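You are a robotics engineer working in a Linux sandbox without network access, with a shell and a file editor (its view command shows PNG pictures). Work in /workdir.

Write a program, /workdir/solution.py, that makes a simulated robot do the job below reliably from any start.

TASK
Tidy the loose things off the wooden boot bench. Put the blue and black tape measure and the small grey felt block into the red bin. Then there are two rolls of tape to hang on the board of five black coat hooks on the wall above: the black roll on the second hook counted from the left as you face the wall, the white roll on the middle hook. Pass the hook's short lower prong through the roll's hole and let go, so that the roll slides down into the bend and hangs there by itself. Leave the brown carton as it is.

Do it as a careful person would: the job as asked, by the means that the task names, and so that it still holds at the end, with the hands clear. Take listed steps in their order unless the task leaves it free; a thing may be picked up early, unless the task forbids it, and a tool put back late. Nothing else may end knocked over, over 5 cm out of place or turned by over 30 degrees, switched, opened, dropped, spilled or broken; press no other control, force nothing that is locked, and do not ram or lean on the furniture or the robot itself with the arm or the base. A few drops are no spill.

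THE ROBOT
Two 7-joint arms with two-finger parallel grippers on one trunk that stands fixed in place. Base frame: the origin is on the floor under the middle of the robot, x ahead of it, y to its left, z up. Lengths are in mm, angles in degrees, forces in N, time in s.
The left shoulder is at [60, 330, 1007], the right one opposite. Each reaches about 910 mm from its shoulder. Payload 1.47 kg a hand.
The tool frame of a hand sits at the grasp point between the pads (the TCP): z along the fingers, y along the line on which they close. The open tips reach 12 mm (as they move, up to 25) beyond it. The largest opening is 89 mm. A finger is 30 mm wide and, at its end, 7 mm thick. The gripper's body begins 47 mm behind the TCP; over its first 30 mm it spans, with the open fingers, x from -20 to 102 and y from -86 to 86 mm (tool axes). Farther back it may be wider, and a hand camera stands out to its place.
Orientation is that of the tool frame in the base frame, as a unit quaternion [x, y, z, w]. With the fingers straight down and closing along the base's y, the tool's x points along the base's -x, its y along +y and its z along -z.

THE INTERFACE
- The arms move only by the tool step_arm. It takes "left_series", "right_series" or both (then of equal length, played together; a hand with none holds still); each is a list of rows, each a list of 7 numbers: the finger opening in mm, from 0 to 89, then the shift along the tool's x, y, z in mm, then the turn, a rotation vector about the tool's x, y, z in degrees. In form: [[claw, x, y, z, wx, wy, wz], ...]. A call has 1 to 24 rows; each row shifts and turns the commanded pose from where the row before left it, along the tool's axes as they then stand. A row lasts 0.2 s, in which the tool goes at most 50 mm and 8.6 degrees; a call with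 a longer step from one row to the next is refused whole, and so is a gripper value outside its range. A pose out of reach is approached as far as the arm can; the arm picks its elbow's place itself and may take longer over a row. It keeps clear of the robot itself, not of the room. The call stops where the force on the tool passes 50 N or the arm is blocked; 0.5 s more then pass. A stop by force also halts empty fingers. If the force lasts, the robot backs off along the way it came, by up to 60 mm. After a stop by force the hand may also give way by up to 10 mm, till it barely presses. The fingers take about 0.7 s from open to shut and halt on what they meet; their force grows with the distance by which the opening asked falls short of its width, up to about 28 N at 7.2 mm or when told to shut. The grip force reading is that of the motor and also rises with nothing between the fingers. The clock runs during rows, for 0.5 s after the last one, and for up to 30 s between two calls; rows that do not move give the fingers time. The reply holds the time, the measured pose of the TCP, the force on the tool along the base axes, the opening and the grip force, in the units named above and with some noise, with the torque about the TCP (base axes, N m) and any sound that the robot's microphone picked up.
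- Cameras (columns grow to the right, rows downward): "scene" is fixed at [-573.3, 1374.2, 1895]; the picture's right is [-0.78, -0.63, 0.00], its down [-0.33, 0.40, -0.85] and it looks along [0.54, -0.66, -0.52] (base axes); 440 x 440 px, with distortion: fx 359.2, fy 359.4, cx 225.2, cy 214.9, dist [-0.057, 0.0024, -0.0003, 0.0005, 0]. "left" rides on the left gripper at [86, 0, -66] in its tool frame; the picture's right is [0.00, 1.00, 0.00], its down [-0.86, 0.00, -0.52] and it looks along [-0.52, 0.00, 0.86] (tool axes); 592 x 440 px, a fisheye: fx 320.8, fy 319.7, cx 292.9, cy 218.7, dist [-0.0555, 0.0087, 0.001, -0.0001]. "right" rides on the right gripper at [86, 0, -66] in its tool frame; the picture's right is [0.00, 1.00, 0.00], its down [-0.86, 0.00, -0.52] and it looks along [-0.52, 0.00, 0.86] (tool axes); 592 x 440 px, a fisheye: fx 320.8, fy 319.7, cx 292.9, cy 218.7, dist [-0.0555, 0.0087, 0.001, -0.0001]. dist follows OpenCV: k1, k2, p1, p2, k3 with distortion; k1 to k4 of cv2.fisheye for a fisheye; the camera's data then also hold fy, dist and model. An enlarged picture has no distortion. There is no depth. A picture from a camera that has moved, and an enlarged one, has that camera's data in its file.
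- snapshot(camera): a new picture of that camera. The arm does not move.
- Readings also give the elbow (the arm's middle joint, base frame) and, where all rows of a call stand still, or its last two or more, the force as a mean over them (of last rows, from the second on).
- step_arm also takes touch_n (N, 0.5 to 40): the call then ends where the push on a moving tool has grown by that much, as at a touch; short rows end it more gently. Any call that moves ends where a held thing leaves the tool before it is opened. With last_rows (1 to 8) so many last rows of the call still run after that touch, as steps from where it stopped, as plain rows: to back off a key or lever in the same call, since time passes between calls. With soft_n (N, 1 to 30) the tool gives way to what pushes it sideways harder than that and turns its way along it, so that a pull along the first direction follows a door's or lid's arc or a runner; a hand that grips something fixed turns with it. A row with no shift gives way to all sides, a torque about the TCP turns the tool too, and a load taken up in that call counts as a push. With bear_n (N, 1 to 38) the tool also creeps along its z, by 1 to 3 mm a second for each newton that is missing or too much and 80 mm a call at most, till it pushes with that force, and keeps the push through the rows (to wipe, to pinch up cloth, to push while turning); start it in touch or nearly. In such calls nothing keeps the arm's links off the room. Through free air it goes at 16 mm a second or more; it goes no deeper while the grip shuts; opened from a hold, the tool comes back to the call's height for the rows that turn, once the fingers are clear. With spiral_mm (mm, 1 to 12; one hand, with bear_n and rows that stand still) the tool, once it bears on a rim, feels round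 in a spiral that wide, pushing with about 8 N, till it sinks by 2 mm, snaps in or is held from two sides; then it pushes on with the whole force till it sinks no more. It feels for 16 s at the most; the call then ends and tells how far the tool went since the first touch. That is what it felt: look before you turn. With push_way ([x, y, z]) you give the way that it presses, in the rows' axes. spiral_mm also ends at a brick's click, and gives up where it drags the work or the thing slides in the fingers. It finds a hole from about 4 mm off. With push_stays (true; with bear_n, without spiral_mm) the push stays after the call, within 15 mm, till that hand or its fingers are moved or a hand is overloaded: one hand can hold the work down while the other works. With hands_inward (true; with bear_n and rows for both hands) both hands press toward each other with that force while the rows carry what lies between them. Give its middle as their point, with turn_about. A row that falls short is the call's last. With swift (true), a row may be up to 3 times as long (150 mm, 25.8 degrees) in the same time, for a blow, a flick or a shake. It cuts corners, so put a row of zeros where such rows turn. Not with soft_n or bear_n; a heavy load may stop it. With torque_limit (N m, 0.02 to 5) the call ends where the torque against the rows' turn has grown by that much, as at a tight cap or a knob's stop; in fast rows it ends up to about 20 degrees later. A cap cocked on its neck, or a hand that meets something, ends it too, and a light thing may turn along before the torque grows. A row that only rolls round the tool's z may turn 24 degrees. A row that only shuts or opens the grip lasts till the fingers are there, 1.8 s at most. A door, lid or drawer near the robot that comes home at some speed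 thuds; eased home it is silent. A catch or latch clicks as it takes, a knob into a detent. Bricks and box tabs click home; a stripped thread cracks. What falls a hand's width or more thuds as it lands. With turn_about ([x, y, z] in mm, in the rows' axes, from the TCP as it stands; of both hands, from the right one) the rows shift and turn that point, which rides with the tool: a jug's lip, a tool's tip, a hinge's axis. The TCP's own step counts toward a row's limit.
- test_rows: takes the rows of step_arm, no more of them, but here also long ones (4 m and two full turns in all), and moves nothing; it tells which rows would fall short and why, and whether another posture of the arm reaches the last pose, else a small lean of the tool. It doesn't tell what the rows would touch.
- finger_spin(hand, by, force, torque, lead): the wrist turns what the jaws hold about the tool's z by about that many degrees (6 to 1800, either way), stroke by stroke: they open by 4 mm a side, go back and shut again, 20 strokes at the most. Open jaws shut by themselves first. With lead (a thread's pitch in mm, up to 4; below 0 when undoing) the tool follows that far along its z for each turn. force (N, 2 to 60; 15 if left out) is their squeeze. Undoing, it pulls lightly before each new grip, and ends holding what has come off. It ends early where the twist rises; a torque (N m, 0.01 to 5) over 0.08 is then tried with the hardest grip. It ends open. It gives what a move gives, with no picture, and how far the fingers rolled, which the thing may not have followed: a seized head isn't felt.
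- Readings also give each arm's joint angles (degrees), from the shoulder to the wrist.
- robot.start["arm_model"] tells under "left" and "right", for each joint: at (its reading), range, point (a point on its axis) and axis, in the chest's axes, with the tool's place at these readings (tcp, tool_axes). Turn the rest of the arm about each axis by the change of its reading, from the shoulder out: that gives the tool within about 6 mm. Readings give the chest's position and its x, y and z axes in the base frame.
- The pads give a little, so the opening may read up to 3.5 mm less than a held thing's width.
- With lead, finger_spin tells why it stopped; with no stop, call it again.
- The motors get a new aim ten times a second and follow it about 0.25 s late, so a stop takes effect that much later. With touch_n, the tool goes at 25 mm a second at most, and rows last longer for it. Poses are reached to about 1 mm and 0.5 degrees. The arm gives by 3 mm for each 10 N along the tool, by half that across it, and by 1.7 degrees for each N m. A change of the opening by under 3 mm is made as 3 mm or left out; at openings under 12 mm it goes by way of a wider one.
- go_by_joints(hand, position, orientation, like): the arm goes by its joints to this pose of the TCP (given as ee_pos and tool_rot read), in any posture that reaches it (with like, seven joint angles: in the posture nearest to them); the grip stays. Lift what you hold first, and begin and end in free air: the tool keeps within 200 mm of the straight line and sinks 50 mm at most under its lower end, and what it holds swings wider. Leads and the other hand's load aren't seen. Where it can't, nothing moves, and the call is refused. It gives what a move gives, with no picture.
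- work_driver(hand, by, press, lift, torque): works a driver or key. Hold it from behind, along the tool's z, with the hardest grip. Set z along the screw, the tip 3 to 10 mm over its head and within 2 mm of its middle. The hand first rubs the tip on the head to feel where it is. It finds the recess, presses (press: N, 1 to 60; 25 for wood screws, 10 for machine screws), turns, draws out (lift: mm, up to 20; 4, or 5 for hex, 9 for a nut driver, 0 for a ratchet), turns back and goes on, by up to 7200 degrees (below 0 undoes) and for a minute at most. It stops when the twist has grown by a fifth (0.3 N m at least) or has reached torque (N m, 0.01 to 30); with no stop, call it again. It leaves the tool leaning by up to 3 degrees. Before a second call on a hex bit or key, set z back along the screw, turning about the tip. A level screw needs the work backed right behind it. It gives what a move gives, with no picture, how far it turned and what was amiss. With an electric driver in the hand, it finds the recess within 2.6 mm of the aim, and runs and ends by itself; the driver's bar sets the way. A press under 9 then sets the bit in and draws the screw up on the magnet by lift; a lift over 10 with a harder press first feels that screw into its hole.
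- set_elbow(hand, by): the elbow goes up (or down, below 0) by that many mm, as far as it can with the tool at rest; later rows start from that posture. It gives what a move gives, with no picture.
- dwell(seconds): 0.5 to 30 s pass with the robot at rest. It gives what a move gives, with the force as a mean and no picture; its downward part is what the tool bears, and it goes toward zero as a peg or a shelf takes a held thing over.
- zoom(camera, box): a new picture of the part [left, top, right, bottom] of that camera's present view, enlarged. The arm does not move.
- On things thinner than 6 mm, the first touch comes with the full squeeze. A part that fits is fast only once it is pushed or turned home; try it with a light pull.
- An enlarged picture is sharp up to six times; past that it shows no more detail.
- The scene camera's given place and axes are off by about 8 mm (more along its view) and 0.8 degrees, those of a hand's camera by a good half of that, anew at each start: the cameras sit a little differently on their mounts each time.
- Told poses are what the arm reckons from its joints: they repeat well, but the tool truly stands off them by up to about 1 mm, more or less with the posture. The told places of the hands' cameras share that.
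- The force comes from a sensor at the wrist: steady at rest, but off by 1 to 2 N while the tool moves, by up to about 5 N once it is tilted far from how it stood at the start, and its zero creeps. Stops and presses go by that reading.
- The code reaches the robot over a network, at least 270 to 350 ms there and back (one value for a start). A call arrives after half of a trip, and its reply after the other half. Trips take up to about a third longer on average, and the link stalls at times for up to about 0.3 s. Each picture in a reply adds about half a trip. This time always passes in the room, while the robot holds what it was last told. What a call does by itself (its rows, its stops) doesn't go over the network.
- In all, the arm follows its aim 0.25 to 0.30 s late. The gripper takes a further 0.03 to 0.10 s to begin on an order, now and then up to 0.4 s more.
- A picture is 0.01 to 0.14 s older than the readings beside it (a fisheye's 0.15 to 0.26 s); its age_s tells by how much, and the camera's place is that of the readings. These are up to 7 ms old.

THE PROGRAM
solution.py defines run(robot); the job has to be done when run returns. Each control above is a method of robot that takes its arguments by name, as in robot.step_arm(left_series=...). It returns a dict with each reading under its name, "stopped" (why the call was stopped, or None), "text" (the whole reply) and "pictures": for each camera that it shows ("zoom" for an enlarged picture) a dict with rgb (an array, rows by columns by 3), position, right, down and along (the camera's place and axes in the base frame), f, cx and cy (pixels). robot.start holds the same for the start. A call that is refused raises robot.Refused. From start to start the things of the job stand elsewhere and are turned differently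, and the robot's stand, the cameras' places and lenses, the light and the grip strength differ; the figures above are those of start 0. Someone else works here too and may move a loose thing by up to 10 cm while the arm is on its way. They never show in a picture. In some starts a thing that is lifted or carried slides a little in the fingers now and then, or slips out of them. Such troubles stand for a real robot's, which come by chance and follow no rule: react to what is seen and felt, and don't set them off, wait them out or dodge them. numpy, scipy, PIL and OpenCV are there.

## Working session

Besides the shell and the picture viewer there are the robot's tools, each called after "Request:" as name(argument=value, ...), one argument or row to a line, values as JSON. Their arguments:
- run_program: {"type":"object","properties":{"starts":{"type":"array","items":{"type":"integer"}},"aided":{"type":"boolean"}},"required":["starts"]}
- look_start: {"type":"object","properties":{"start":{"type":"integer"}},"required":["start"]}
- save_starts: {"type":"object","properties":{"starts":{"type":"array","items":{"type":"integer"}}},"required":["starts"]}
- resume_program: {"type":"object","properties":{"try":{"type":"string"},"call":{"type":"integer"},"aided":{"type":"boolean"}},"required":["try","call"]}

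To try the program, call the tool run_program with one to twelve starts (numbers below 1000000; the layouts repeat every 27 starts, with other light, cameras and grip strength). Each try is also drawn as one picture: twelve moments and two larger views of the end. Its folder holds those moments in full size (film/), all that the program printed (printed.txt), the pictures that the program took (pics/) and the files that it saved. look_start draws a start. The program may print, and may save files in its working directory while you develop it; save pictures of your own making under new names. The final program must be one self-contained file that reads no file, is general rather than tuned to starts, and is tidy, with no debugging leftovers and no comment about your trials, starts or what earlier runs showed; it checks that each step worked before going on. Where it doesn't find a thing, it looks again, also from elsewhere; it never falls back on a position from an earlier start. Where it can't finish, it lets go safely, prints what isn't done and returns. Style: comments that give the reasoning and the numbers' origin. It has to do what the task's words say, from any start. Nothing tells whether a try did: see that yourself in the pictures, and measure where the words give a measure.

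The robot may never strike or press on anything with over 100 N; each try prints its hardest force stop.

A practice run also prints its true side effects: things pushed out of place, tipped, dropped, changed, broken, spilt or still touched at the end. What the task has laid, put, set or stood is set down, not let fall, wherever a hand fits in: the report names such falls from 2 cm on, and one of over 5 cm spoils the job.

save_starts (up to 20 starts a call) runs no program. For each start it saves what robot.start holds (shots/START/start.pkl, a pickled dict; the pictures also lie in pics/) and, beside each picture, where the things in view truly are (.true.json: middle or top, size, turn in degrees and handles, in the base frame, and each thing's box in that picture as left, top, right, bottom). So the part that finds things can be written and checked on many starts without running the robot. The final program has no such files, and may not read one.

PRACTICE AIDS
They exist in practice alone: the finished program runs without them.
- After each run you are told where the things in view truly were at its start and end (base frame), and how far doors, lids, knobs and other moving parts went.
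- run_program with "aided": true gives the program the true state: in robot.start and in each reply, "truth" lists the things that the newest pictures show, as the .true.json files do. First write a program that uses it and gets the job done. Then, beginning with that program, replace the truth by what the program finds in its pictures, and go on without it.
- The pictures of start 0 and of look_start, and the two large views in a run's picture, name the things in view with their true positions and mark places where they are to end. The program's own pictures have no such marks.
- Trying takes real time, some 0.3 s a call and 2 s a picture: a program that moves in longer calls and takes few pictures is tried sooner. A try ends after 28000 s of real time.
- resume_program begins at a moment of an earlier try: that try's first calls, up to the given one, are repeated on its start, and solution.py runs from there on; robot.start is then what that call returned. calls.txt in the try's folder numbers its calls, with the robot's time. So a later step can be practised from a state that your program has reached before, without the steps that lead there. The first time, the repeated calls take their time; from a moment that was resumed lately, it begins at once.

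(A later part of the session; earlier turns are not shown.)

```bash
cd /workdir && sed -n 420,840p solution.py
```

```text
    normal = unit((further - pixels)[:, ::-1] * (1, -1))
    normal *= np.sign(dot(pixels - inside, normal))[:, None]
    offsets = np.arange(-reach - 2, reach + 2.1, 0.5)
    probes = pixels[:, None] + offsets[:, None] * normal[:, None]
    fall = -gaussian_filter1d(sample(image, probes), 1.6, order=1, axis=1, mode="nearest")
    blocked = sample(view.hidden.view(np.uint8), probes, outside=1)
    fall[cv2.dilate(blocked, np.ones((1, 9), np.uint8)) > 0] = 0
    best = 4 + (fall * (1 - 0.3 * np.abs(offsets) / reach))[:, 4:-4].argmax(1)  # of two edges, take the nearer
    before, peak, after = (fall[np.arange(len(best)), best + k] for k in (-1, 0, 1))
    offset = offsets[best] + 0.5 * np.clip(0.5 * (after - before) / np.maximum(2 * peak - before - after, 1e-6), -1, 1)
    return pixels + offset[:, None] * normal, normal, np.maximum(peak, 0) * 6  # a clean step of 1 gives about 1


def align(view, image, outline_from, start, spread, reaches, noise=0.7):
    """Move a model from the pose `start` till its outline lies on the edges of an image.

    outline_from(eye) gives the outline in the model's frame. `spread` tells how far off each of the three shifts
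    and three turns may be, and `noise` how far off an edge may be, in pixels. The edges are sought anew for each
    of `reaches`. Returns the pose and the share of the outline that lies on an edge in the end.
    """
    spread, state = np.asarray(spread, float), np.zeros(6)
    nudges = np.vstack([np.zeros(6), 1e-3 * np.eye(6)])
    for reach in reaches:
        pose = start @ twist(state * spread)
        outline = outline_from(carry(inverse(pose), view.eye))
        edges, normal, strength = find_edges(view, image, carry(pose, outline), reach)
        for _ in range(3):
            misses = dot(view.project(carry(start @ twist((state + nudges) * spread), outline[:, 0])) - edges, normal)
            miss, slope = misses[0], (misses[1:] - misses[0]) / 1e-3
            weight = ramp(strength, 0.1, 0.5) / (1 + (miss / (0.3 * reach)) ** 2) / noise ** 2  # forgives outliers
            state -= np.linalg.solve((slope * weight) @ slope.T + np.eye(6), (slope * weight) @ miss + state)
    return start @ twist(state * spread), np.mean((strength > 0.25) & (np.abs(miss) < 1.2))


def calibrate(picture, tool, opening, cast):
    """The small error of a hand camera's mount, as a pose in its own axes, from where it sees the open fingers."""
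    view, pad = View(picture, np.eye(4), cast), opening / 2
    # The edges of a wide open finger against the background: the pad's end and far side, the tip's end and back.
    edges = np.vstack([stroke((11, pad, 10.58), (-11, pad, 10.58), (0, -1, 1), 10),
                       stroke((-14.23, pad, 6.6), (-14.23, pad, -24.4), (-1, -1, 0), 14),
                       stroke((15.77, pad + 3, 9.69), (15.77, pad + 5.5, 9.69), (1, 0, 1), 5),
                       stroke((15.77, pad + 6.9, 7.7), (15.77, pad + 6.9, -0.3), (0, 1, 0), 7)])
    outline = carry(view.from_base @ tool, np.vstack([edges, edges * (1, -1, 1)]))
    image = view.green / 80
    # The mount can be off by more than a fingertip is thick, so a coarse search over shifts comes first.
    steps = np.arange(-12, 12.1, 1.5)
    starts = view.pose @ shift(*grid(steps, steps, 1.5 * steps))
    pixels, _, inside = np.moveaxis(view.project(carry(view.pose, outline)), 1, 0)
    moved, toward = view.project(carry(starts, outline[:, 0])), 4 * unit(inside - pixels)
    start = starts[(sample(image, moved + toward) - sample(image, moved - toward)).sum(1).argmax()]
    seen, support = align(view, image, lambda eye: outline, start, (4, 4, 6, 0.3, 0.3, 0.3), (7, 4, 3), noise=0.45)
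    return inverse(seen) @ view.pose if support > 0.6 else np.eye(4)


# ---------------------------------------------------------------------------------------------- the bench

def find_wall(views):
    """The wall's frame: it runs along the far side of the strip that holds the most wood."""
    points = np.c_[(*grid(np.arange(-400, 1300, 10.0), np.arange(-1300, 1300, 10.0), [BENCH_TOP]),)]
    wood = points[np.max([sample(view.wood * ~view.hidden, view.project(points)) for view in views], 0) > 0.5]
    if len(wood) < 1000:  # a fifth of the bench
        return None
    strip = np.r_[-np.ones(4), np.ones(round(BENCH_DEPTH / 10)), -np.ones(4)]
    fits = []
    for yaw in np.arange(-90, 90.1, 1.0):
        votes = np.correlate(np.histogram(wood @ turn(Z, yaw)[:, 0], np.arange(-200, 1600, 10))[0], strip)
        fits.append((votes.max(), yaw, -200 + 10 * (votes.argmax() + 4) + BENCH_DEPTH + BENCH_GAP))
    _, yaw, distance = max(fits)
    rough = spin(Z, yaw) @ shift(distance, 0, BENCH_TOP)
    return max((refit_wall(view, rough, 2.0) for view in views), key=lambda fit: fit[1])[0]


def refit_wall(view, wall, yaw_spread):
    """The wall's frame, fitted to the two long edges of the bench near the camera, and the fit's support."""
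    near = carry(inverse(wall), view.eye)
    span, far = 1.2 * near[2], -BENCH_GAP
    outline = np.vstack([stroke((far, -span, 0), (far, span, 0), -X, 80),
                         stroke((far - BENCH_DEPTH, -span, 0), (far - BENCH_DEPTH, span, 0), X, 20)])
    start = wall @ shift(y=near[1])
    reach = 15 * view.pixels_per_mm(origin(start))
    fit, support = align(view, view.wood, lambda eye: outline, start, (10, 0, 0, 0, 0, yaw_spread),
                         (max(reach, 5), 5, 3), noise=2.0)
    return (fit @ shift(y=-near[1]) if support > 0.2 else wall), support


def thing_outline(shape, eye):
    outline = silhouette(shape.hull, eye)
    if shape is BIN:  # one of its ends is 24 mm lower
        outline[(outline[:, 0, 1] < -99) & (outline[:, 0, 2] > 59) & (np.abs(outline[:, 0, 0]) < 72)] -= 24 * Z
    return np.vstack([outline, hoop(ROLL_CORE, ROLL_WIDTH, 1)]) if shape is ROLL else outline


def match(view, paint, shape, pose):
    """How well a shape in a pose explains the paint, up to 1, and the share of the shape that is in view."""
    rim = carry(pose, thing_outline(shape, carry(inverse(pose), view.eye))[:72, 0])
    inside = view.region(rim, convex=False)
    around = view.region(rim, int(8 * view.pixels_per_mm(origin(pose))) + 1, convex=False) & ~inside
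    area = cv2.contourArea(view.project(rim).astype(np.float32))
    in_view = min((inside & ~view.hidden).sum() / max(area, 1), 1)
    if shape is ROLL:  # the sides of a roll take on the colour of the bench, so only its top is judged
        hole = view.region(carry(pose, circle(ROLL_CORE, ROLL_WIDTH)))
        inside, around = view.region(carry(pose, circle(ROLL_OUT, ROLL_WIDTH))) & ~hole, around | hole
    inside, around = inside & ~view.hidden, around & ~view.hidden
    if inside.sum() < 20 or around.sum() < 20:
        return 0.0, 0.0
    return paint[inside].mean() - paint[around].mean(), in_view


def bench_region(view, room):
    """Note how far along the wall a view shows the bench, and return the mask of its top."""
    xs = np.linspace(-BENCH_GAP - BENCH_DEPTH + 4, -BENCH_GAP - 3, 36)
    pixels = view.project(carry(room.wall, np.c_[(*grid(xs, STRIPS, [0]),)])).reshape(len(xs), len(STRIPS), 2)
    lit_wood = view.wood * (view.warmth > 0.53) * (view.level > 0.72)  # this leaves out the carton
    shown, wood = (sample(image * ~view.hidden, pixels).mean(0) for image in (1.0, lit_wood))
    room.benched |= wood > 0.05 + 0.25 * shown
    if not room.benched.any():
        raise Setback("the bench's top was not found")
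    low, high = room.bench_ends()
    corners = [(xs[0], low, 0), (xs[0], high, 0), (xs[-1], high, 0), (xs[-1], low, 0), (xs[0], low, 0)]
    return view.region(carry(room.wall, np.vstack([np.linspace(a, b, 60) for a, b in itertools.pairwise(corners)])),
                       convex=False)


def likely_places(view, votes, wall, shape):
    """Up to four places on the bench where the votes for a colour gather in a patch of a shape's size."""
    cell, (length, width, height) = 4.0, shape.size
    xs, ys = np.arange(-BENCH_DEPTH - 20, -10, cell), np.arange(-1300, 1300, cell)
    level = height if shape is ROLL else (height + shape.hull[:, 2].mean()) / 2
    plan = sample(votes, view.project(carry(wall, np.c_[(*grid(xs, ys, [level]),)]))).reshape(len(xs), len(ys))
    radius = cell * norm(np.moveaxis(np.indices((67, 67)) - 33, 0, -1))
    if shape is ROLL:
        pattern = 1.0 * ((radius > ROLL_CORE) & (radius < ROLL_OUT)) - 0.3 * (radius < ROLL_IN - 4)
    else:
        pattern = 1.0 * (radius < (length + width) / 4)
    response = cv2.filter2D(plan, -1, pattern / pattern.clip(0).sum(), borderType=cv2.BORDER_CONSTANT)
    for _ in range(4):
        i, j = np.unravel_index(response.argmax(), response.shape)
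        if response[i, j] < 0.1:
            return
        yield wall @ shift(xs[i], ys[j])
        response[np.hypot((xs - xs[i])[:, None], ys - ys[j]) < 0.4 * (length + width)] = 0


def locate(view, wall, on_bench, thing, tray):
    """The shape and pose of a thing that rests on the bench or in the bin, and how sure that is; or None."""
    paint = view.paint(thing.colour).astype(np.float32)
    # The wall and the floor are white, grey or black too, so these colours count only in front of the bench.
    votes = np.where(on_bench | (thing.colour in ("red", "brown")), 1.3 * paint - 0.3, 0.3 * (paint - 1)) * ~view.hidden
    guesses = [] if thing.pose is None else [(thing.shape, thing.pose, 0.03)]
    if guesses and thing is tray:  # from afar, its two ends can't be told apart
        guesses.append((BIN, thing.pose @ spin(Z, 180), 0.02))
    for shape in thing.shapes:
        yaws = range(0, shape.period, 30)
        doubt = 0.0 if shape is thing.shapes[0] else -0.1  # a thing is taken as fallen only if that fits clearly
        guesses += [(shape, place @ spin(Z, yaw), doubt)
                    for place in likely_places(view, votes, wall, shape) for yaw in yaws]
    best, found, blue = 0.5, None, view.paint("blue") * ~view.hidden
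    for shape, pose, bonus in guesses:
        in_tray = thing is not tray and tray.pose is not None and tray.covers(origin(pose))
        if in_tray and unit(view.eye - origin(pose))[2] < 0.8:  # over 37 degrees off plumb, the bin's walls hide it
            continue
        pose = shift(z=BENCH_TOP + BIN_FLOOR * in_tray - origin(pose)[2]) @ pose
        reach = np.clip(0.25 * shape.size[0] * view.pixels_per_mm(origin(pose)), 4, 40)
        pose, _ = align(view, paint, lambda eye: thing_outline(shape, eye), pose,
                        (20, 20, 0, 0, 0, 0 if shape is ROLL else 20), (reach, 0.6 * reach + 1, 0.3 * reach + 2, 3))
        score, in_view = match(view, paint, shape, pose)
        score += bonus + 0.1 * (in_view - 1)
        if score <= best or in_view < (0.25 if bonus > 0 else 0.5):
            continue
        # In a shadow, grey and black look alike; the blue tells the tape measure from the block.
        has_blue = blue[view.region(carry(pose, shape.hull))].sum() > 1
        if has_blue == {"blue and black": True, "grey": False}.get(thing.colour, has_blue):
            best, found = score, (shape, pose, in_view * min(score, 1))
    return found


# ---------------------------------------------------------------------------------------------- the hooks

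def slab_outline(slab, eye, spacing):
    """The outline of a flat box on the wall: its front edges, or its back edges where a side face shows."""
    (low, high), edges = slab, []
    for axis, (side, inward) in itertools.product((1, 2), ((low, 1), (high, -1))):
        start, end = slab.copy()
        start[axis] = end[axis] = side[axis]
        start[0] = end[0] = high[0] if (side[axis] - eye[axis]) * inward > 0 else low[0]
        edges.append(stroke(start, end, inward * np.eye(3)[axis], int(norm(end - start) / spacing)))
    return np.vstack(edges)


def hook_outline(eye):
    """The outline of one hook: that of its plate and its rods, as far as they don't cover one another."""
    rods = np.vstack([stroke((a[0], 0, a[1]), (b[0], 0, b[1]), 0, int(norm(np.subtract(a, b)) / 2.5))
                      for prong in PRONGS for a, b in itertools.pairwise(prong)])
    middle, further = rods[:, 0], rods[:, 1]
    aside = ROD * unit(np.cross(further - middle, middle - eye))
    outline = np.vstack([slab_outline(PLATE, eye, 3),
                         *(np.stack([middle + side, further + side, middle], 1) for side in (aside, -aside))])
    rays = unit(outline[:, 0] + 2.5 * unit(outline[:, 0] - outline[:, 2]) - eye)  # these pass just outside
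    past_rods = norm(np.cross(rays[:, None], middle - eye)).min(1) > ROD + 1
    hits = eye + rays * (PLATE[0, 0] - eye[0]) / rays[:, :1]
    return outline[past_rods & ((hits < PLATE[0] - 1) | (hits > PLATE[1] + 1))[:, 1:].any(1)]


def refit_rack(view, rack, doubt):
    """The rack's frame, fitted to the hooks from a guess that is off by `doubt` mm at most.

    Also returns, for each hook, the share of its outline that is found in the picture.
    """
    def outlines(eye):
        return [hook_outline(eye - place) + place for place in HOOK_PITCH * np.arange(2, -3, -1)[:, None] * Y]

    darkness = -np.log(view.red + 20)  # in red light the brown board stands out best from both wall and hooks
    reach = max(doubt * view.pixels_per_mm(origin(rack)), 4)
    rack, _ = align(view, darkness, lambda eye: np.vstack(outlines(eye)), rack, (doubt, doubt, doubt, 0, 0, 0.7),
                    (reach, 0.7 * reach + 1, 0.4 * reach + 1, 3, 2))
    shares = []
    for outline in outlines(carry(inverse(rack), view.eye)):
        edges, _, strength = find_edges(view, darkness, carry(rack, outline), 3)
        shares.append(np.mean((strength > 0.2) & (norm(edges - view.project(carry(rack, outline[:, 0]))) < 1.3)))
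    return rack, np.array(shares)


def find_rack(view, wall):
    """The frame of the rack, or None, and how many of its hooks the view shows."""
    cell, (low, high) = 2.0, BOARD
    ys, zs = carry(inverse(wall), view.eye)[1] + np.arange(-900, 900, cell), np.arange(500, 1600, cell)
    pixels = view.project(carry(wall, np.c_[(*grid([low[0] - high[0]], ys, zs),)])).reshape(len(ys), len(zs), 2)
    shade = view.red / np.median(view.red[~view.hidden])  # the board has under 0.6 of the wall's red, a hook 0.2
    y, z = (np.abs(offset) * cell for offset in np.indices((401, 81)) - np.array([200, 40])[:, None, None])
    middle = (low[2] + high[2]) / 2
    on_board = (y < high[1]) & (z < high[2] - middle)
    on_hook = (np.abs((y + 70) % HOOK_PITCH - 70) < PLATE[1, 1]) & (y < high[1]) & (z < 25)
    clues = ((2 * ramp(shade, 0.75, 0.55) - 1, (on_board - 0.6 * ~on_board) / on_board.sum()),
             (ramp(shade, 0.3, 0.15), on_hook / on_hook.sum() - on_board / on_board.sum()))
    response = sum(cv2.filter2D(sample(image * ~view.hidden, pixels), -1, pattern, borderType=cv2.BORDER_CONSTANT)
                   for image, pattern in clues)
    i, j = np.unravel_index(response.argmax(), response.shape)
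    if response[i, j] < 0.8:
        return None, 0
    rack, shares = refit_rack(view, wall @ shift(-high[0], ys[i], zs[j] - middle), 10)
    return rack, (shares > 0.35).sum()


def refit_roll(view, guesses):
    """The pose of a roll that faces the camera, starting from the best of some guesses, and the fit's support.

    The card core is the only warm-coloured part of a roll, so the same test serves for black and for white.
    """
    core = view.red - view.blue  # unlike a ratio, a difference has its edge in the same place on either
    core /= max(np.median(core[view.warmth > 0.4]) if (view.warmth > 0.4).any() else 0, 10)
    pose = guesses[len(guesses) // 2]
    eye = carry(inverse(pose), view.eye)
    rim = circle(ROLL_IN, ROLL_WIDTH, 36)
    far_side = dot(rim[:, :2], rim[:, :2] - eye[:2]) > 300  # where the inside of the core faces the camera
    lining = np.vstack([rim[far_side] - depth * Z for depth in (3, 12, 24, 36)])
    face = np.vstack([circle(radius, ROLL_WIDTH, 36) for radius in (42, 47)] + [circle(ROLL_IN, -8, 36)[far_side]])
    votes = (ramp(core, 0.2, 0.7) - 0.5) * ~view.hidden
    scores = [sample(votes, view.project(carry(guesses, points))).mean(-1) for points in (lining, face)]
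    pose = guesses[(scores[0] - scores[1]).argmax()]

    def outline(eye):
        back = hoop(ROLL_IN - 0.3, 0, 1)  # the hole is a polygon inside its nominal circle
        crossing = back[:, 0] + (eye - back[:, 0]) * ROLL_WIDTH / eye[2]  # where the line of sight leaves the hole
        return np.vstack([hoop(ROLL_CORE, ROLL_WIDTH, -1), back[norm(crossing[:, :2]) < ROLL_IN - 3]])

    reach = 3 * view.pixels_per_mm(origin(pose))
    return align(view, core, outline, pose, (4, 4, 4, 4, 6, 0), (reach + 3, 0.6 * reach + 2, 4, 3))


# Depths on the way onto a hook. Its tip is met at -20; from 5 on the roll can't slide off it; at 12 it meets the root.
SIGHTING, READY, NEAR, SECURE, HOME = -90.0, -55.0, -31.0, 5.0, 11.5
SIGHTING_LIFT = -70.0  # this much lower, the camera sees the whole hook over the roll's rim
RELEASE = 50.0         # the opening in which the roll can swing down without touching a finger


def threading_pose(hook, depth, lift=0.0, aside=0.0):
    """The roll's pose on its way onto a hook.

    Its wall (18 mm) has to pass between the tip of the lower prong and the upper prong, with about 2.5 mm of play.
    The gap runs 32 degrees downhill. `depth` counts along that, from where the middle of the wall is in the gap.
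    """
    return hook @ shift(6.5, 0, 10.4) @ spin(Y, -58) @ shift(lift - 47, aside, -depth - ROLL_WIDTH / 2)


def hanging_pose(hook):
    """Where a roll comes to rest: on the tip and the root of the lower prong, tilted by 13 degrees."""
    return hook @ shift(5.7, 0, -38) @ spin(Y, -77) @ shift(z=-ROLL_WIDTH / 2)


# ---------------------------------------------------------------------------------------------- an arm's joints
# A posture is an array of the seven joint angles.

def apply(matrix, vector):
    return (matrix @ vector[..., None])[..., 0]


def angle_about(axis, a, b):
    return np.degrees(np.arctan2(dot(axis, np.cross(a, b)), dot(a, b) - dot(axis, a) * dot(axis, b)))


def triad(a, b):
    """Axes of which the first lies along `a` and the second toward `b`."""
    normal = unit(np.cross(a, b))
    return np.stack(np.broadcast_arrays(unit(a), np.cross(normal, unit(a)), normal), -1)


def meet(a, cos_a, b, cos_b):
    """The two unit vectors that make given angles with the unit vectors `a` and `b`; NaN where there are none."""
    cos = dot(a, b)
    inside = ((cos_a - cos_b * cos)[..., None] * a + (cos_b - cos_a * cos)[..., None] * b) / (1 - cos ** 2)[..., None]
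    across = np.sqrt(1 - dot(inside, inside))[..., None] * unit(np.cross(a, b))
    return np.stack([inside + across, inside - across])


class Chain:
    """The arm model of the robot's description, in the base frame."""

    def __init__(self, start, side):
        model, chest = start["arm_model"][side], frame(np.transpose(start["chest axes"]), start["chest position"])
        self.at, (self.low, self.high) = np.array(model["at"]), np.transpose(model["range"])
        self.points = carry(chest, np.array(model["point"]))
        self.axes = unit(apply(chest[:3, :3], np.array(model["axis"])))
        self.tool = chest @ frame(np.transpose(model["tool_axes"]), model["tcp"])
        self.shoulder = self.points[1]
        # Balls that cover the arm, measured on pictures of it: the link that each rides on, its middle, its radius.
        a, (shoulder, elbow, wrist, flange) = self.axes * np.sign(self.axes[0, 2]), self.points[[1, 3, 4, 6]]
        self.riders, self.middles, self.radii = map(np.array, zip(
            (0, shoulder, 52), (1, shoulder + 80 * a[1], 50), (1, shoulder + 70 * a[1] + 100 * a[2], 50),
            (1, shoulder + 130 * a[2], 52), (2, shoulder + 210 * a[2], 48), (2, elbow + 15 * a[3], 50),
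            (3, elbow - 75 * a[3], 48), (3, wrist - 260 * a[4] - 62 * a[3], 46), (3, wrist - 250 * a[4], 46),
            (3, wrist - 180 * a[4], 45), (4, wrist - 125 * a[4], 44), (4, wrist - 65 * a[4] - 55 * a[5], 30),
            (4, wrist - 40 * a[5], 42), (5, wrist + 20 * a[5], 45), (5, flange - 100 * a[6], 48),
            (5, flange - 35 * a[6], 42)))

    def links(self, postures):
        """How each of the seven links has moved from where the model has it."""
        turns = [turn(self.axes[k], postures[..., k] - self.at[k]) for k in range(7)]
        moves = [frame(axes, point - axes @ point) for axes, point in zip(turns, self.points)]
        return np.stack(list(itertools.accumulate(moves, np.matmul)), -3)

    def pose(self, postures):
        return self.links(postures)[..., 6, :, :] @ self.tool

    def elbow_height(self, postures):
        return carry(self.links(postures)[..., 2, :, :], self.points[3])[..., 2]

    def balls(self, postures, hand):
        """The middles and the radii of the arm's balls, followed by those given for the hand."""
        links = self.links(postures)[..., [*self.riders, *[6] * len(hand)], :, :]
        middles = np.vstack([self.middles, carry(self.tool, hand[:, :3])])
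        return apply(links[..., :3, :3], middles) + origin(links), np.r_[self.radii, hand[:, 3]]

    def slack(self, postures):
        """How far the joints are from their ends, at the least."""
        return np.minimum(postures - self.low, self.high - postures).min(-1)

    def reaches(self, poses):
        """A quick test for stacks of poses: the wrist's centre lies 247 mm behind the TCP and 76 mm aside, and gets
        649 mm from the shoulder at the most. 10 mm of that are kept in hand."""
        shoulder = carry(inverse(poses), self.shoulder)
        return np.hypot(norm(shoulder[..., :2]) - 76, shoulder[..., 2] + 247) < 639

    @np.errstate(invalid="ignore", divide="ignore")
    def solve(self, pose):
        """All postures that reach a pose, for angles of the last joint that are 5 degrees apart.

        With that angle given, the wrist's centre is known. Its distance sets the elbow, the right angle between
        the fifth and the sixth axis sets the elbow's swing, and the rest are the angles of two rotations.
        """
        axes, points = self.axes, self.points
        d7 = np.arange(self.low[6], self.high[6], 5.0) - self.at[6]
        sixth = pose @ inverse(self.tool) @ shift(*points[6]) @ spin(axes[6], -d7) @ shift(*-points[6])
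        wrist, turned6 = carry(sixth, points[4]) - self.shoulder, sixth[:, :3, :3]
        upper, fore = (v - axes[3] * (v @ axes[3]) for v in (self.shoulder - points[3], points[4] - points[3]))
        bend = np.arccos((upper @ upper + fore @ fore - dot(wrist, wrist)) / (2 * norm(upper) * norm(fore)))
        given = angle_about(axes[3], upper, fore)
        d4 = np.sign(given) * np.degrees(bend) - given
        elbow = turn(axes[3], d4)
        bent_wrist, bent_axis = points[3] + elbow @ (points[4] - points[3]) - self.shoulder, elbow @ axes[4]
        forearm = meet(unit(wrist), dot(unit(bent_wrist), bent_axis), turned6 @ axes[5], 0)
        turned3 = triad(wrist, forearm) @ np.swapaxes(triad(bent_wrist, bent_axis), -1, -2)
        rest = np.swapaxes(turned3 @ elbow, -1, -2) @ turned6
        d5 = angle_about(axes[4], axes[5], rest @ axes[5])
        d6 = angle_about(axes[5], axes[4], turn(axes[4], -d5) @ rest @ axes[4])
        upper_arm = turned3 @ axes[2]
        raised = meet(axes[0], upper_arm @ axes[0], axes[1], np.zeros(d5.shape))
        d1, d2 = angle_about(axes[0], raised, upper_arm), angle_about(axes[1], axes[2], raised)
        d3 = angle_about(axes[2], axes[1], turn(axes[1], -d2) @ turn(axes[0], -d1) @ turned3 @ axes[1])
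        postures = np.stack(np.broadcast_arrays(d1, d2, d3, d4, d5, d6, d7), -1).reshape(-1, 7) + self.at
        middle = (self.low + self.high) / 2
        postures = (postures - middle + 180) % 360 - 180 + middle
        return postures[self.slack(postures) > 0]

    def track(self, postures, poses):
        """The postures along poses that lie close together. In straight moves the robot's joints turn as little
        as they can, with a radian of the tool counting as much as 300 mm."""
        trail = [postures]
        for pose in poses:
            for _ in range(2):
                links = self.links(postures)
                tool, axes = links[..., 6, :, :] @ self.tool, apply(links[..., :3, :3], self.axes)
                levers = origin(tool)[..., None, :] - apply(links[..., :3, :3], self.points) - origin(links)
                rates = np.concatenate([np.cross(axes, levers) / 300, axes], -1)
                error = np.concatenate([(origin(pose) - origin(tool)) / 300,
                                        np.cross(tool[..., :3, :3], pose[..., :3, :3], axis=-2).sum(-1) / 2], -1)
                damped = np.swapaxes(rates, -1, -2) @ rates + 1e-4 * np.eye(6)
                postures = postures + np.degrees(rates @ np.linalg.solve(damped, error[..., None]))[..., 0]
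            trail.append(postures)
        return np.stack(trail, -2)

    def steer(self, postures, aims):
        """The postures on the way toward others: straight to their poses, and then up or down with the elbow.

        The robot sets the elbow's height to about 5 mm, so that helps only while it changes by 0.5 mm a degree.
        """
        postures, aims = np.broadcast_arrays(postures, aims)
        poses = self.pose(aims)
        trail = self.track(postures, glide([self.pose(postures), poses], 30, 6))
        for _ in range(12):
            last = trail[:, -1]
            further = self.track(last + limited(aims - last, 8), [poses])[:, -1]
```

```bash
cd /workdir && sed -n 840,1230p solution.py
```

```text
            further = self.track(last + limited(aims - last, 8), [poses])[:, -1]
            useful = np.abs(self.elbow_height(further) - self.elbow_height(last)) > 0.5 * norm(further - last) + 0.5
            if not useful.any():
                break
            trail = np.concatenate([trail, np.where(useful[:, None], further, last)[:, None]], 1)
        return trail


# ---------------------------------------------------------------------------------------------- choosing ways

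# The trunk as boxes (lowest and highest corner): pedestal, plate, post, head, and the columns under the shoulders.
TRUNK = np.array([[(-120, -120, 0), (120, 120, 675)], [(-135, -465, 675), (165, 465, 742)],
                  [(-133, -33, 742), (-67, 33, 1500)], [(-165, -90, 1470), (30, 90, 1605)],
                  [(8, 278, 742), (112, 382, 1007)], [(8, -382, 742), (112, -278, 1007)]], float)
UPPER_ARM, ELBOW, FOREARM, WRIST, HAND = 1, 4, 6, 12, 16  # the first of an arm's balls that belongs to each part
PER_DEGREE = 0.15  # the cost of turning the joints; a cost of 1 is about as bad as a grasp that is 1 mm off centre
RANDOM = np.random.default_rng(0)


def calm(trail):
    """A margin for each step of a trail: the joints leap near a posture in which the arm locks."""
    return 6 * (20 - np.abs(np.diff(trail, axis=-2)).max(-1))


@dataclass
class Target:
    """The postures from which a piece of work can be done, with their costs."""
    work: list  # its poses; the postures are those at the first, which is a roomy one
    postures: np.ndarray
    costs: np.ndarray

    def cost_from(self, postures):
        return (PER_DEGREE * norm(postures[..., None, :] - self.postures) + self.costs).min(-1)


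class Space:
    """Where an arm can be with a load, between the room, the trunk and the other arm.

    The robot keeps clear of itself but not of the room, and long straight moves run its joints into their ends.
    So the posture for each piece of work is chosen here, and the way there is planned with a model of the joints.
    """

    def __init__(self, room, chain, load, other_balls):
        self.room, self.chain, self.other_balls = room, chain, other_balls
        self.hand = HAND_BALLS
        if load:
            size = np.array(load[0].shape.size)
            radius = norm(size[1:] if load[0].shape is ROLL else size) / 2
            self.hand = np.vstack([HAND_BALLS, (*carry(load[1], size / 2 * Z), radius)])

    def margin(self, postures):
        """How far postures are from all that limits them, in mm or the like; above 0 is enough for slow moves.

        The hand's distance from the room isn't part of it, since the hand has to come close to its work.
        """
        middles, radii = self.chain.balls(postures, self.hand)

        def gap(part, balls, sizes):
            distances = norm(middles[..., part, None, :] - balls[..., None, :, :])
            return (distances - radii[part, None] - sizes).min((-1, -2))

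        outer = middles[..., ELBOW:, None, :]
        to_trunk = from_box(np.maximum(TRUNK[:, 0] - outer, outer - TRUNK[:, 1])).min(-1) - radii[ELBOW:]
        to_room = self.room.distance(middles[..., UPPER_ARM:HAND, :]) - radii[UPPER_ARM:HAND]
        return np.min([to_room.min(-1) - 15,
                       to_trunk.min(-1) - 10,
                       gap(slice(ELBOW, None), *self.other_balls) - 20,
                       gap(slice(WRIST, None), middles[..., :FOREARM, :], radii[:FOREARM]) - 10,
                       gap(slice(HAND, None), middles[..., FOREARM:WRIST, :], radii[FOREARM:WRIST]) - 10,
                       3 * (self.chain.slack(postures) - 3),
                       2 * (postures[..., 3] - 38)], 0)  # the elbow is straight at 22 degrees

    def hand_room(self, poses):
        return (self.room.distance(carry(poses, self.hand[:, :3])) - self.hand[:, 3]).min(-1)

    def is_clear(self, start, goal):
        """Whether the hand has 20 mm of room on a straight move, or else about as much as at its ends."""
        rooms = self.hand_room(np.array([start, *glide([start, goal], 20, 6)]))
        return rooms.min() > min(20, rooms[0], rooms[-1]) - 3

    def is_at_hand(self, arm, work):
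        """Whether an arm can go on to some work by a short, straight move."""
        return (is_near(arm.pose, work[0], 110, 25) and self.is_clear(arm.pose, work[0])
                and self.trace(arm.angles, [arm.pose, *work])[1] > 0)

    def roomy(self, pose):
        """The nearest pose, higher up or further from the wall, in which the hand has room for a quick move."""
        back, up = grid(np.arange(0, 241, 20), np.arange(0, 151, 30))
        poses = shift(*(np.outer(Z, up) - np.outer(self.room.wall[:3, 0], back))) @ pose
        return poses[np.argmin(np.hypot(back, up) + 100 * np.maximum(40 - self.hand_room(poses), 0))]

    def trace(self, postures, path):
        """Where straight moves along a path take the postures at its start, and the least margin on the way."""
        trail = self.chain.track(postures, glide(path, 30, 6))
        return trail[..., -1, :], np.minimum(self.margin(trail[..., 1:, :]), calm(trail)).min(-1)

    def target(self, work, onward=None):
        """The target for straight moves along the poses `work`, of which the first is in free air; or None.

        A posture is the cheaper, the more margin it has and the more directly it leads on to the target `onward`.
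        """
        postures = self.chain.solve(work[-1])
        margins = self.margin(postures)
        postures, margins = postures[margins > 5], margins[margins > 5]
        if not len(postures):
            return None
        work = [self.roomy(work[0]), *work]
        postures, on_the_way = self.trace(postures, work[::-1])
        margins = np.min([margins, on_the_way, self.margin(postures) - 10], 0)
        postures, costs = postures[margins > 5], 0.8 * np.maximum(50 - margins[margins > 5], 0)
        if not len(postures):
            return None
        if onward:
            costs += onward.cost_from(postures) + 15 * (self.trace(postures, [work[0], onward.work[0]])[1] < 15)
        return Target(work, postures, costs)

    def route(self, start, target):
        """Postures that lead to one of the target's, and the test that the steps between them have passed; or None."""
        top = origin(np.array([self.chain.pose(start), target.work[0]]))[:, 2].max() + 100

        def plain(postures):
            return np.minimum(self.margin(postures), self.hand_room(self.chain.pose(postures)))

        def sheltered(postures):
            place = carry(self.chain.pose(postures), self.hand[-1, :3])
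            (x, y, _), (low, high) = np.moveaxis(carry(inverse(self.room.wall), place), -1, 0), self.room.bench_ends()
            return np.min([plain(postures), x + BENCH_DEPTH, y - low, high - y, top - place[..., 2]], 0)

        # Each search has the margin that it needs, by how much its goal may be dearer than the best, and its rounds.
        searches = [(plain, 35, 6, 12), (plain, 15, 25, 20), (plain, 15, np.inf, 50)]
        if len(self.hand) > len(HAND_BALLS):  # a load may slip, so it goes straight or else stays low over the bench
            searches[:2] = (plain, 15, 30, 0), (sheltered, 30, 15, 12), (sheltered, 15, np.inf, 30)
        costs = PER_DEGREE * norm(target.postures - start) + target.costs
        postures, extra = target.postures[costs.argsort()], np.sort(costs) - costs.min()
        for margin, needed, dearer, rounds in searches:
            def is_free(trails, relief=0, margin=margin, needed=needed):
                """For each step of some trails. One that starts with too little margin need only gain some."""
                margins = margin(trails)
                least = np.minimum(needed - relief, margins[:, :1] - 3 + norm(trails - trails[:, :1]) / 2)
                return (margins > least)[:, 1:] & (calm(trails) > needed - relief)

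            goals = postures[(extra < dearer) & (margin(postures) > needed)]
            for path in paths(self.chain, start, goals, is_free, rounds) if len(goals) else ():
                stops, end = stops_along(self.chain, start, path, is_free)
                if stops and self.trace(end, target.work)[1] > 3:
                    return stops, is_free
        return None


def stops_along(chain, start, path, is_free):
    """The few postures of a path to steer for, each the furthest in reach from the last, and where they lead."""
    stops, path = [], path[np.r_[norm(np.diff(path, axis=0)) > 1, True]]
    while len(path):
        trails = chain.steer(start, path)
        certain = angle_between(chain.pose(start), chain.pose(path)) < 170  # half a turn could go either way round
        reached = np.flatnonzero(is_free(trails).all(1) & (norm(trails[:, -1] - path) < 8) & certain)
        if not len(reached):
            return [], start
        stops.append(path[reached[-1]])
        start, path = trails[reached[-1], -1], path[reached[-1] + 1:]
    return stops, start


def paths(chain, start, goals, is_free, rounds):
    """Trails from a posture to one of the goals: first those on which the tool goes straight, then roundabout ones.

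    For these a tree grows from either end, in turn, toward random postures and toward the other's new tips.
    """
    for trails in (chain.steer(start, goals), chain.steer(goals, start)[:, ::-1]):
        yield from trails[is_free(trails).all(1) & (norm(trails[:, 0] - start) + norm(trails[:, -1] - goals) < 5)][:3]
    trees, tips = [[[start]], [[goal] for goal in goals]], goals  # each node is kept as the branch that leads to it
    for side in itertools.islice(itertools.cycle((0, 1)), rounds):
        nodes = np.array([branch[-1] for branch in trees[side]])
        aims = np.vstack([tips, RANDOM.uniform(chain.low, chain.high, (30, 7))])
        parents = cdist(aims, nodes).argmin(1)
        trails = chain.steer(nodes[parents], nodes[parents] + limited(aims - nodes[parents], 60))
        lengths = is_free(trails).cumprod(1).sum(1)
        ends = trails[np.arange(len(aims)), lengths]
        branches = [trees[side][parent] + [*trail[1:n + 1]] for parent, trail, n in zip(parents, trails, lengths)]
        for k in np.flatnonzero(norm(ends - aims)[:len(tips)] < 5):
            path = np.array(branches[k] + trees[1 - side][k - len(tips)][::-1])
            yield path[::-1] if side else path
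        grown = np.flatnonzero(norm(ends - nodes[parents]) > 10)[-40:]
        tips = ends[grown]
        trees[side] += [branches[k] for k in grown]


# ---------------------------------------------------------------------------------------------- moving an arm

class Arm:
    def __init__(self, robot, side):
        self.robot, self.side, self.chain = robot, side, Chain(robot.start, side)
        self.load = None  # what the hand holds: the thing, and its pose in the tool frame
        self.read(robot.start)
        self.home, self.home_angles, self.opening = self.pose, self.angles, WIDE_OPEN
        picture = robot.start["pictures"][side]
        # Most of the first picture is grey wall and floor, which tells the camera's colour cast.
        colours = picture["rgb"][60:-60, 100:-100].reshape(-1, 3) + 1.0
        self.cast = np.median(colours / colours[:, 1:2], 0)
        self.mount = calibrate(picture, self.pose, self.width, self.cast)

    def read(self, reply):
        self.pose = frame(Rotation.from_quat(reply[f"{self.side}_tool_rot"]).as_matrix(), reply[f"{self.side}_ee_pos"])
        self.width, self.angles = reply[f"{self.side}_gripper_width"], np.array(reply[f"{self.side}_joint angles"])
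        self.force = np.array(reply[f"{self.side}_contact_force"])

    def view(self, picture=None):
        """A picture of the hand's camera in which the hand itself is marked as hidden."""
        view = View(picture or self.robot.snapshot(camera=self.side)["pictures"][self.side], self.mount, self.cast)
        for part in (PALM, *finger_parts(self.width)):
            view.hidden |= view.region(carry(self.pose, part), 3)
        return view

    def is_out(self):
        return not is_near(self.pose, self.home, 20, 10)

    def was_stopped(self, reply):
        """Take in the reply to a move. Raises if what was held is gone."""
        self.read(reply)
        if self.load and reply["stopped"]:
            self.rest()  # empty fingers need a moment to shut
        if self.load and self.width < 8:
            thing, self.load = self.load[0], None
            thing.last_place = origin(self.pose)
            raise Setback(f"the {thing.name} slipped out of the fingers")
        return bool(reply["stopped"])

    def play(self, poses, **options):
        """Go to one pose in each row. Returns whether the arm was stopped."""
        for part in np.array_split(np.array(poses), (len(poses) + 23) // 24):
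            rows = [[self.opening, *step_between(a, b).tolist()] for a, b in itertools.pairwise([self.pose, *part])]
            if self.was_stopped(self.robot.step_arm(**{f"{self.side}_series": rows}, **options)):
                return True
            if not is_near(self.pose, part[-1], 12, 4):
                raise Setback(f"the {self.side} arm fell short")
        return False

    def follow(self, path, mm=30.0):
        """Move through free air, straight from pose to pose, by so much in each row."""
        if self.play(glide([self.pose, *path], mm, 7.5)):
            raise Setback(f"the {self.side} arm was stopped on its way")

    def settle(self, goal):
        """Go to a nearby pose, and take out what is left of the error."""
        for _ in range(2):
            if not is_near(self.pose, goal, 0.6, 0.4):
                self.follow([goal], 20)

    def feel(self, goal, force):
        """Move slowly till the goal or a touch. Returns whether it touched."""
        return self.play(glide([self.pose, goal], 5, 2), touch_n=force)

    def drive(self, stops, is_free):
        """Steer for one posture after another, as long as the way is free. Returns whether it was so to the end.

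        go_by_joints isn't used for this, since it may choose quite another posture and sweep through the room.
        """
        def outcome(stop):
            trails = self.chain.steer(self.angles, stop[None])
            return trails[0, -1] if is_free(trails, relief=10).all() else None

        for stop in stops:
            if outcome(stop) is None:
                return False
            if not is_near(self.pose, self.chain.pose(stop), 3, 1):
                self.follow([self.chain.pose(stop)], 30 if self.load else 45)
            if (end := outcome(stop)) is None:
                return False
            rise = self.chain.elbow_height(end) - self.chain.elbow_height(self.angles)
            if abs(rise) > 4:  # the robot stops about 3 mm short
                self.was_stopped(self.robot.set_elbow(hand=self.side, by=float(rise + 3 * np.sign(rise))))
        return True

    def grip(self, opening):
        if opening != self.opening:
            self.opening = float(opening)
            self.play([self.pose])

    def rest(self):
        """Wait a moment. Returns the mean force on the tool, which is exact only at rest."""
        self.read(self.robot.dwell(seconds=0.5))
        return self.force


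# ---------------------------------------------------------------------------------------------- choosing grasps

HOVER = 115.0   # from this much higher a load passes over the bin (60 mm), even if it has slid down to the tips
MARGIN = 3.5    # the least room that is left between the hand and anything else
CONFIRMED = 35, 17  # a look holds good for grasps that lie within so many mm and degrees of where it was taken


@dataclass
class Grasp:
    pose: np.ndarray
    held: np.ndarray  # the thing's pose in the tool frame
    opening: float    # on the way in
    width: float      # what the fingers should read when shut
    cost: float


def above(pose):
    return shift(z=HOVER) @ pose


def loosened(width):
    """The opening that lets go of a thing."""
    return min(width + 10, WIDE_OPEN)


def usable_grasps(room, thing, base, hands, costs, opening, width):
    """Those poses of the hand, given in the frame `base`, in which it has room; little room costs extra."""
    poses = base @ hands
    room_left = room.clearance(carry(poses, hand_points(opening, width)), ignore=thing, bench=3)
    return [Grasp(pose, inverse(hand), opening, width, cost + 3 * max(15 - left, 0))
            for pose, hand, cost, left in zip(poses, hands, costs, room_left) if left >= MARGIN]


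def block_grasps(room, thing):
    """Grasps across the width or, if need be, the length. The hand may lean about the line of closing."""
    length, width, height = thing.shape.size
    grasps = []
    for across, along, yaws, price in ((width, length, (0, 180), 0), (length, width, (90, 270), 25)):
        yaw, lean, slide = grid(yaws, (-20, -10, 0, 10, 20, 30, 38, 45, 52), np.array((0, -0.15, 0.15)) * along)
        # The point 14 mm up the pads goes over the middle, as low as half the height or as the pads' corners allow.
        lowest = 4 + 14 * np.cos(np.radians(lean)) + 16 * np.abs(np.sin(np.radians(lean)))
        hands = (spin(Z, yaw) @ shift(slide, 0, np.maximum(height / 2, lowest)) @ spin(Y, -lean) @ DOWN
                 @ shift(z=14 - tip_reach(across)))
        costs = price + 0.6 * np.abs(lean) + np.abs(slide)
        for play, surcharge in ((22, 0), (12, 15)):
            grasps += usable_grasps(room, thing, thing.pose, hands, costs + surcharge,
                                    min(across + play, WIDE_OPEN), across)
    return grasps


def roll_grasps(room, thing):
    """Grasps on the roll's wall, left or right of the hole, with the camera over the part that will hang on the prong.

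    Leaning by 30 degrees, the hand is level at the hook, and its camera looks straight along the roll's axis.
    The flat pad bridges the inside of the curve, so the 18 mm wall reads as 25 mm with its middle at 43 mm.
    """
    yaw, lean, side = grid(np.arange(-90, 91, 15), (30, 38, 45), (1, -1))
    base = frame(room.wall[:3, :3], origin(thing.pose)) @ spin(Z, yaw)
    hands = shift(0, 43 * side, 28.5) @ spin(Y, -lean) @ DOWN @ shift(z=-5)
    return usable_grasps(room, thing, base, hands, 0.3 * np.abs(yaw) + 3 * (lean - 30), 50.0, 25.0)


def bin_spots(tray, thing, waiting):
    """Poses for a thing on the bin's floor, with costs. If another is waiting, it goes to the far end."""
    x, y, yaw = grid(np.arange(-45, 46, 15), np.arange(-72, 73, 12), np.arange(0, 360, 15))
    poses = tray.pose @ shift(x, y, BIN_FLOOR) @ spin(Z, yaw)
    if waiting is None or waiting.pose is None:
        return poses, 0.1 * np.hypot(x, y)
    return poses, 0.1 * np.abs(x) - 0.8 * np.abs(y) - 0.1 * norm(origin(poses) - origin(waiting.pose))


def bench_spots(room, tray, thing, source, near):
    """Poses on the bench with plenty of room around them, about and between two points; cheaper near the second."""
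    ends, (low, high) = carry(inverse(room.wall), np.array([source, near]))[:, 1], room.bench_ends()
    ys = np.arange(max(ends.min() - 240, low + 90), min(ends.max() + 240, high - 90), 30)
    x, y, yaw = grid(np.arange(-280, -100, 35), ys, np.arange(0, 360, 30))
    poses, needed = room.wall @ shift(x, y) @ spin(Z, yaw), norm(np.array(thing.shape.size[:2])) / 2 + 20
    free = room.distance(origin(poses), ignore=thing, bench=-1) > needed
    if tray.pose is not None:
        free &= ~tray.covers(origin(poses))
    return poses[free], 0.3 * norm(origin(poses[free]) - near)


def set_down_work(room, arm, load, width, start, spots):
    """Ways down to one of the spots with a load, such that there is room to open the fingers, the best first.

    Each comes as its cost, the pose above and the pose below.
    """
    (thing, held), (places, costs) = load, spots
    poses = places @ inverse(held)
    costs = costs + 0.25 * angle_between(poses, start)
    order = np.argsort(costs)
    order = order[(arm.chain.reaches(poses) & arm.chain.reaches(above(poses)))[order]]
    hand = hand_points(loosened(width))
    for batch in np.array_split(order, len(order) // 200 + 1):
        # The thing itself gets 5 mm more room than the hand, since it may sit a little differently in the fingers.
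        batch = batch[room.clearance(carry(places[batch], thing.shape.points()), ignore=thing, bench=-1) > MARGIN + 5]
        left = room.clearance(carry(poses[batch], hand), ignore=thing, bench=1)
        totals = costs[batch] + 3 * np.maximum(15 - left, 0)
        for k in np.argsort(totals):
            if left[k] >= MARGIN:
                yield totals[k], [above(poses[batch[k]]), poses[batch[k]]]


# ---------------------------------------------------------------------------------------------- the job

class Job:
```

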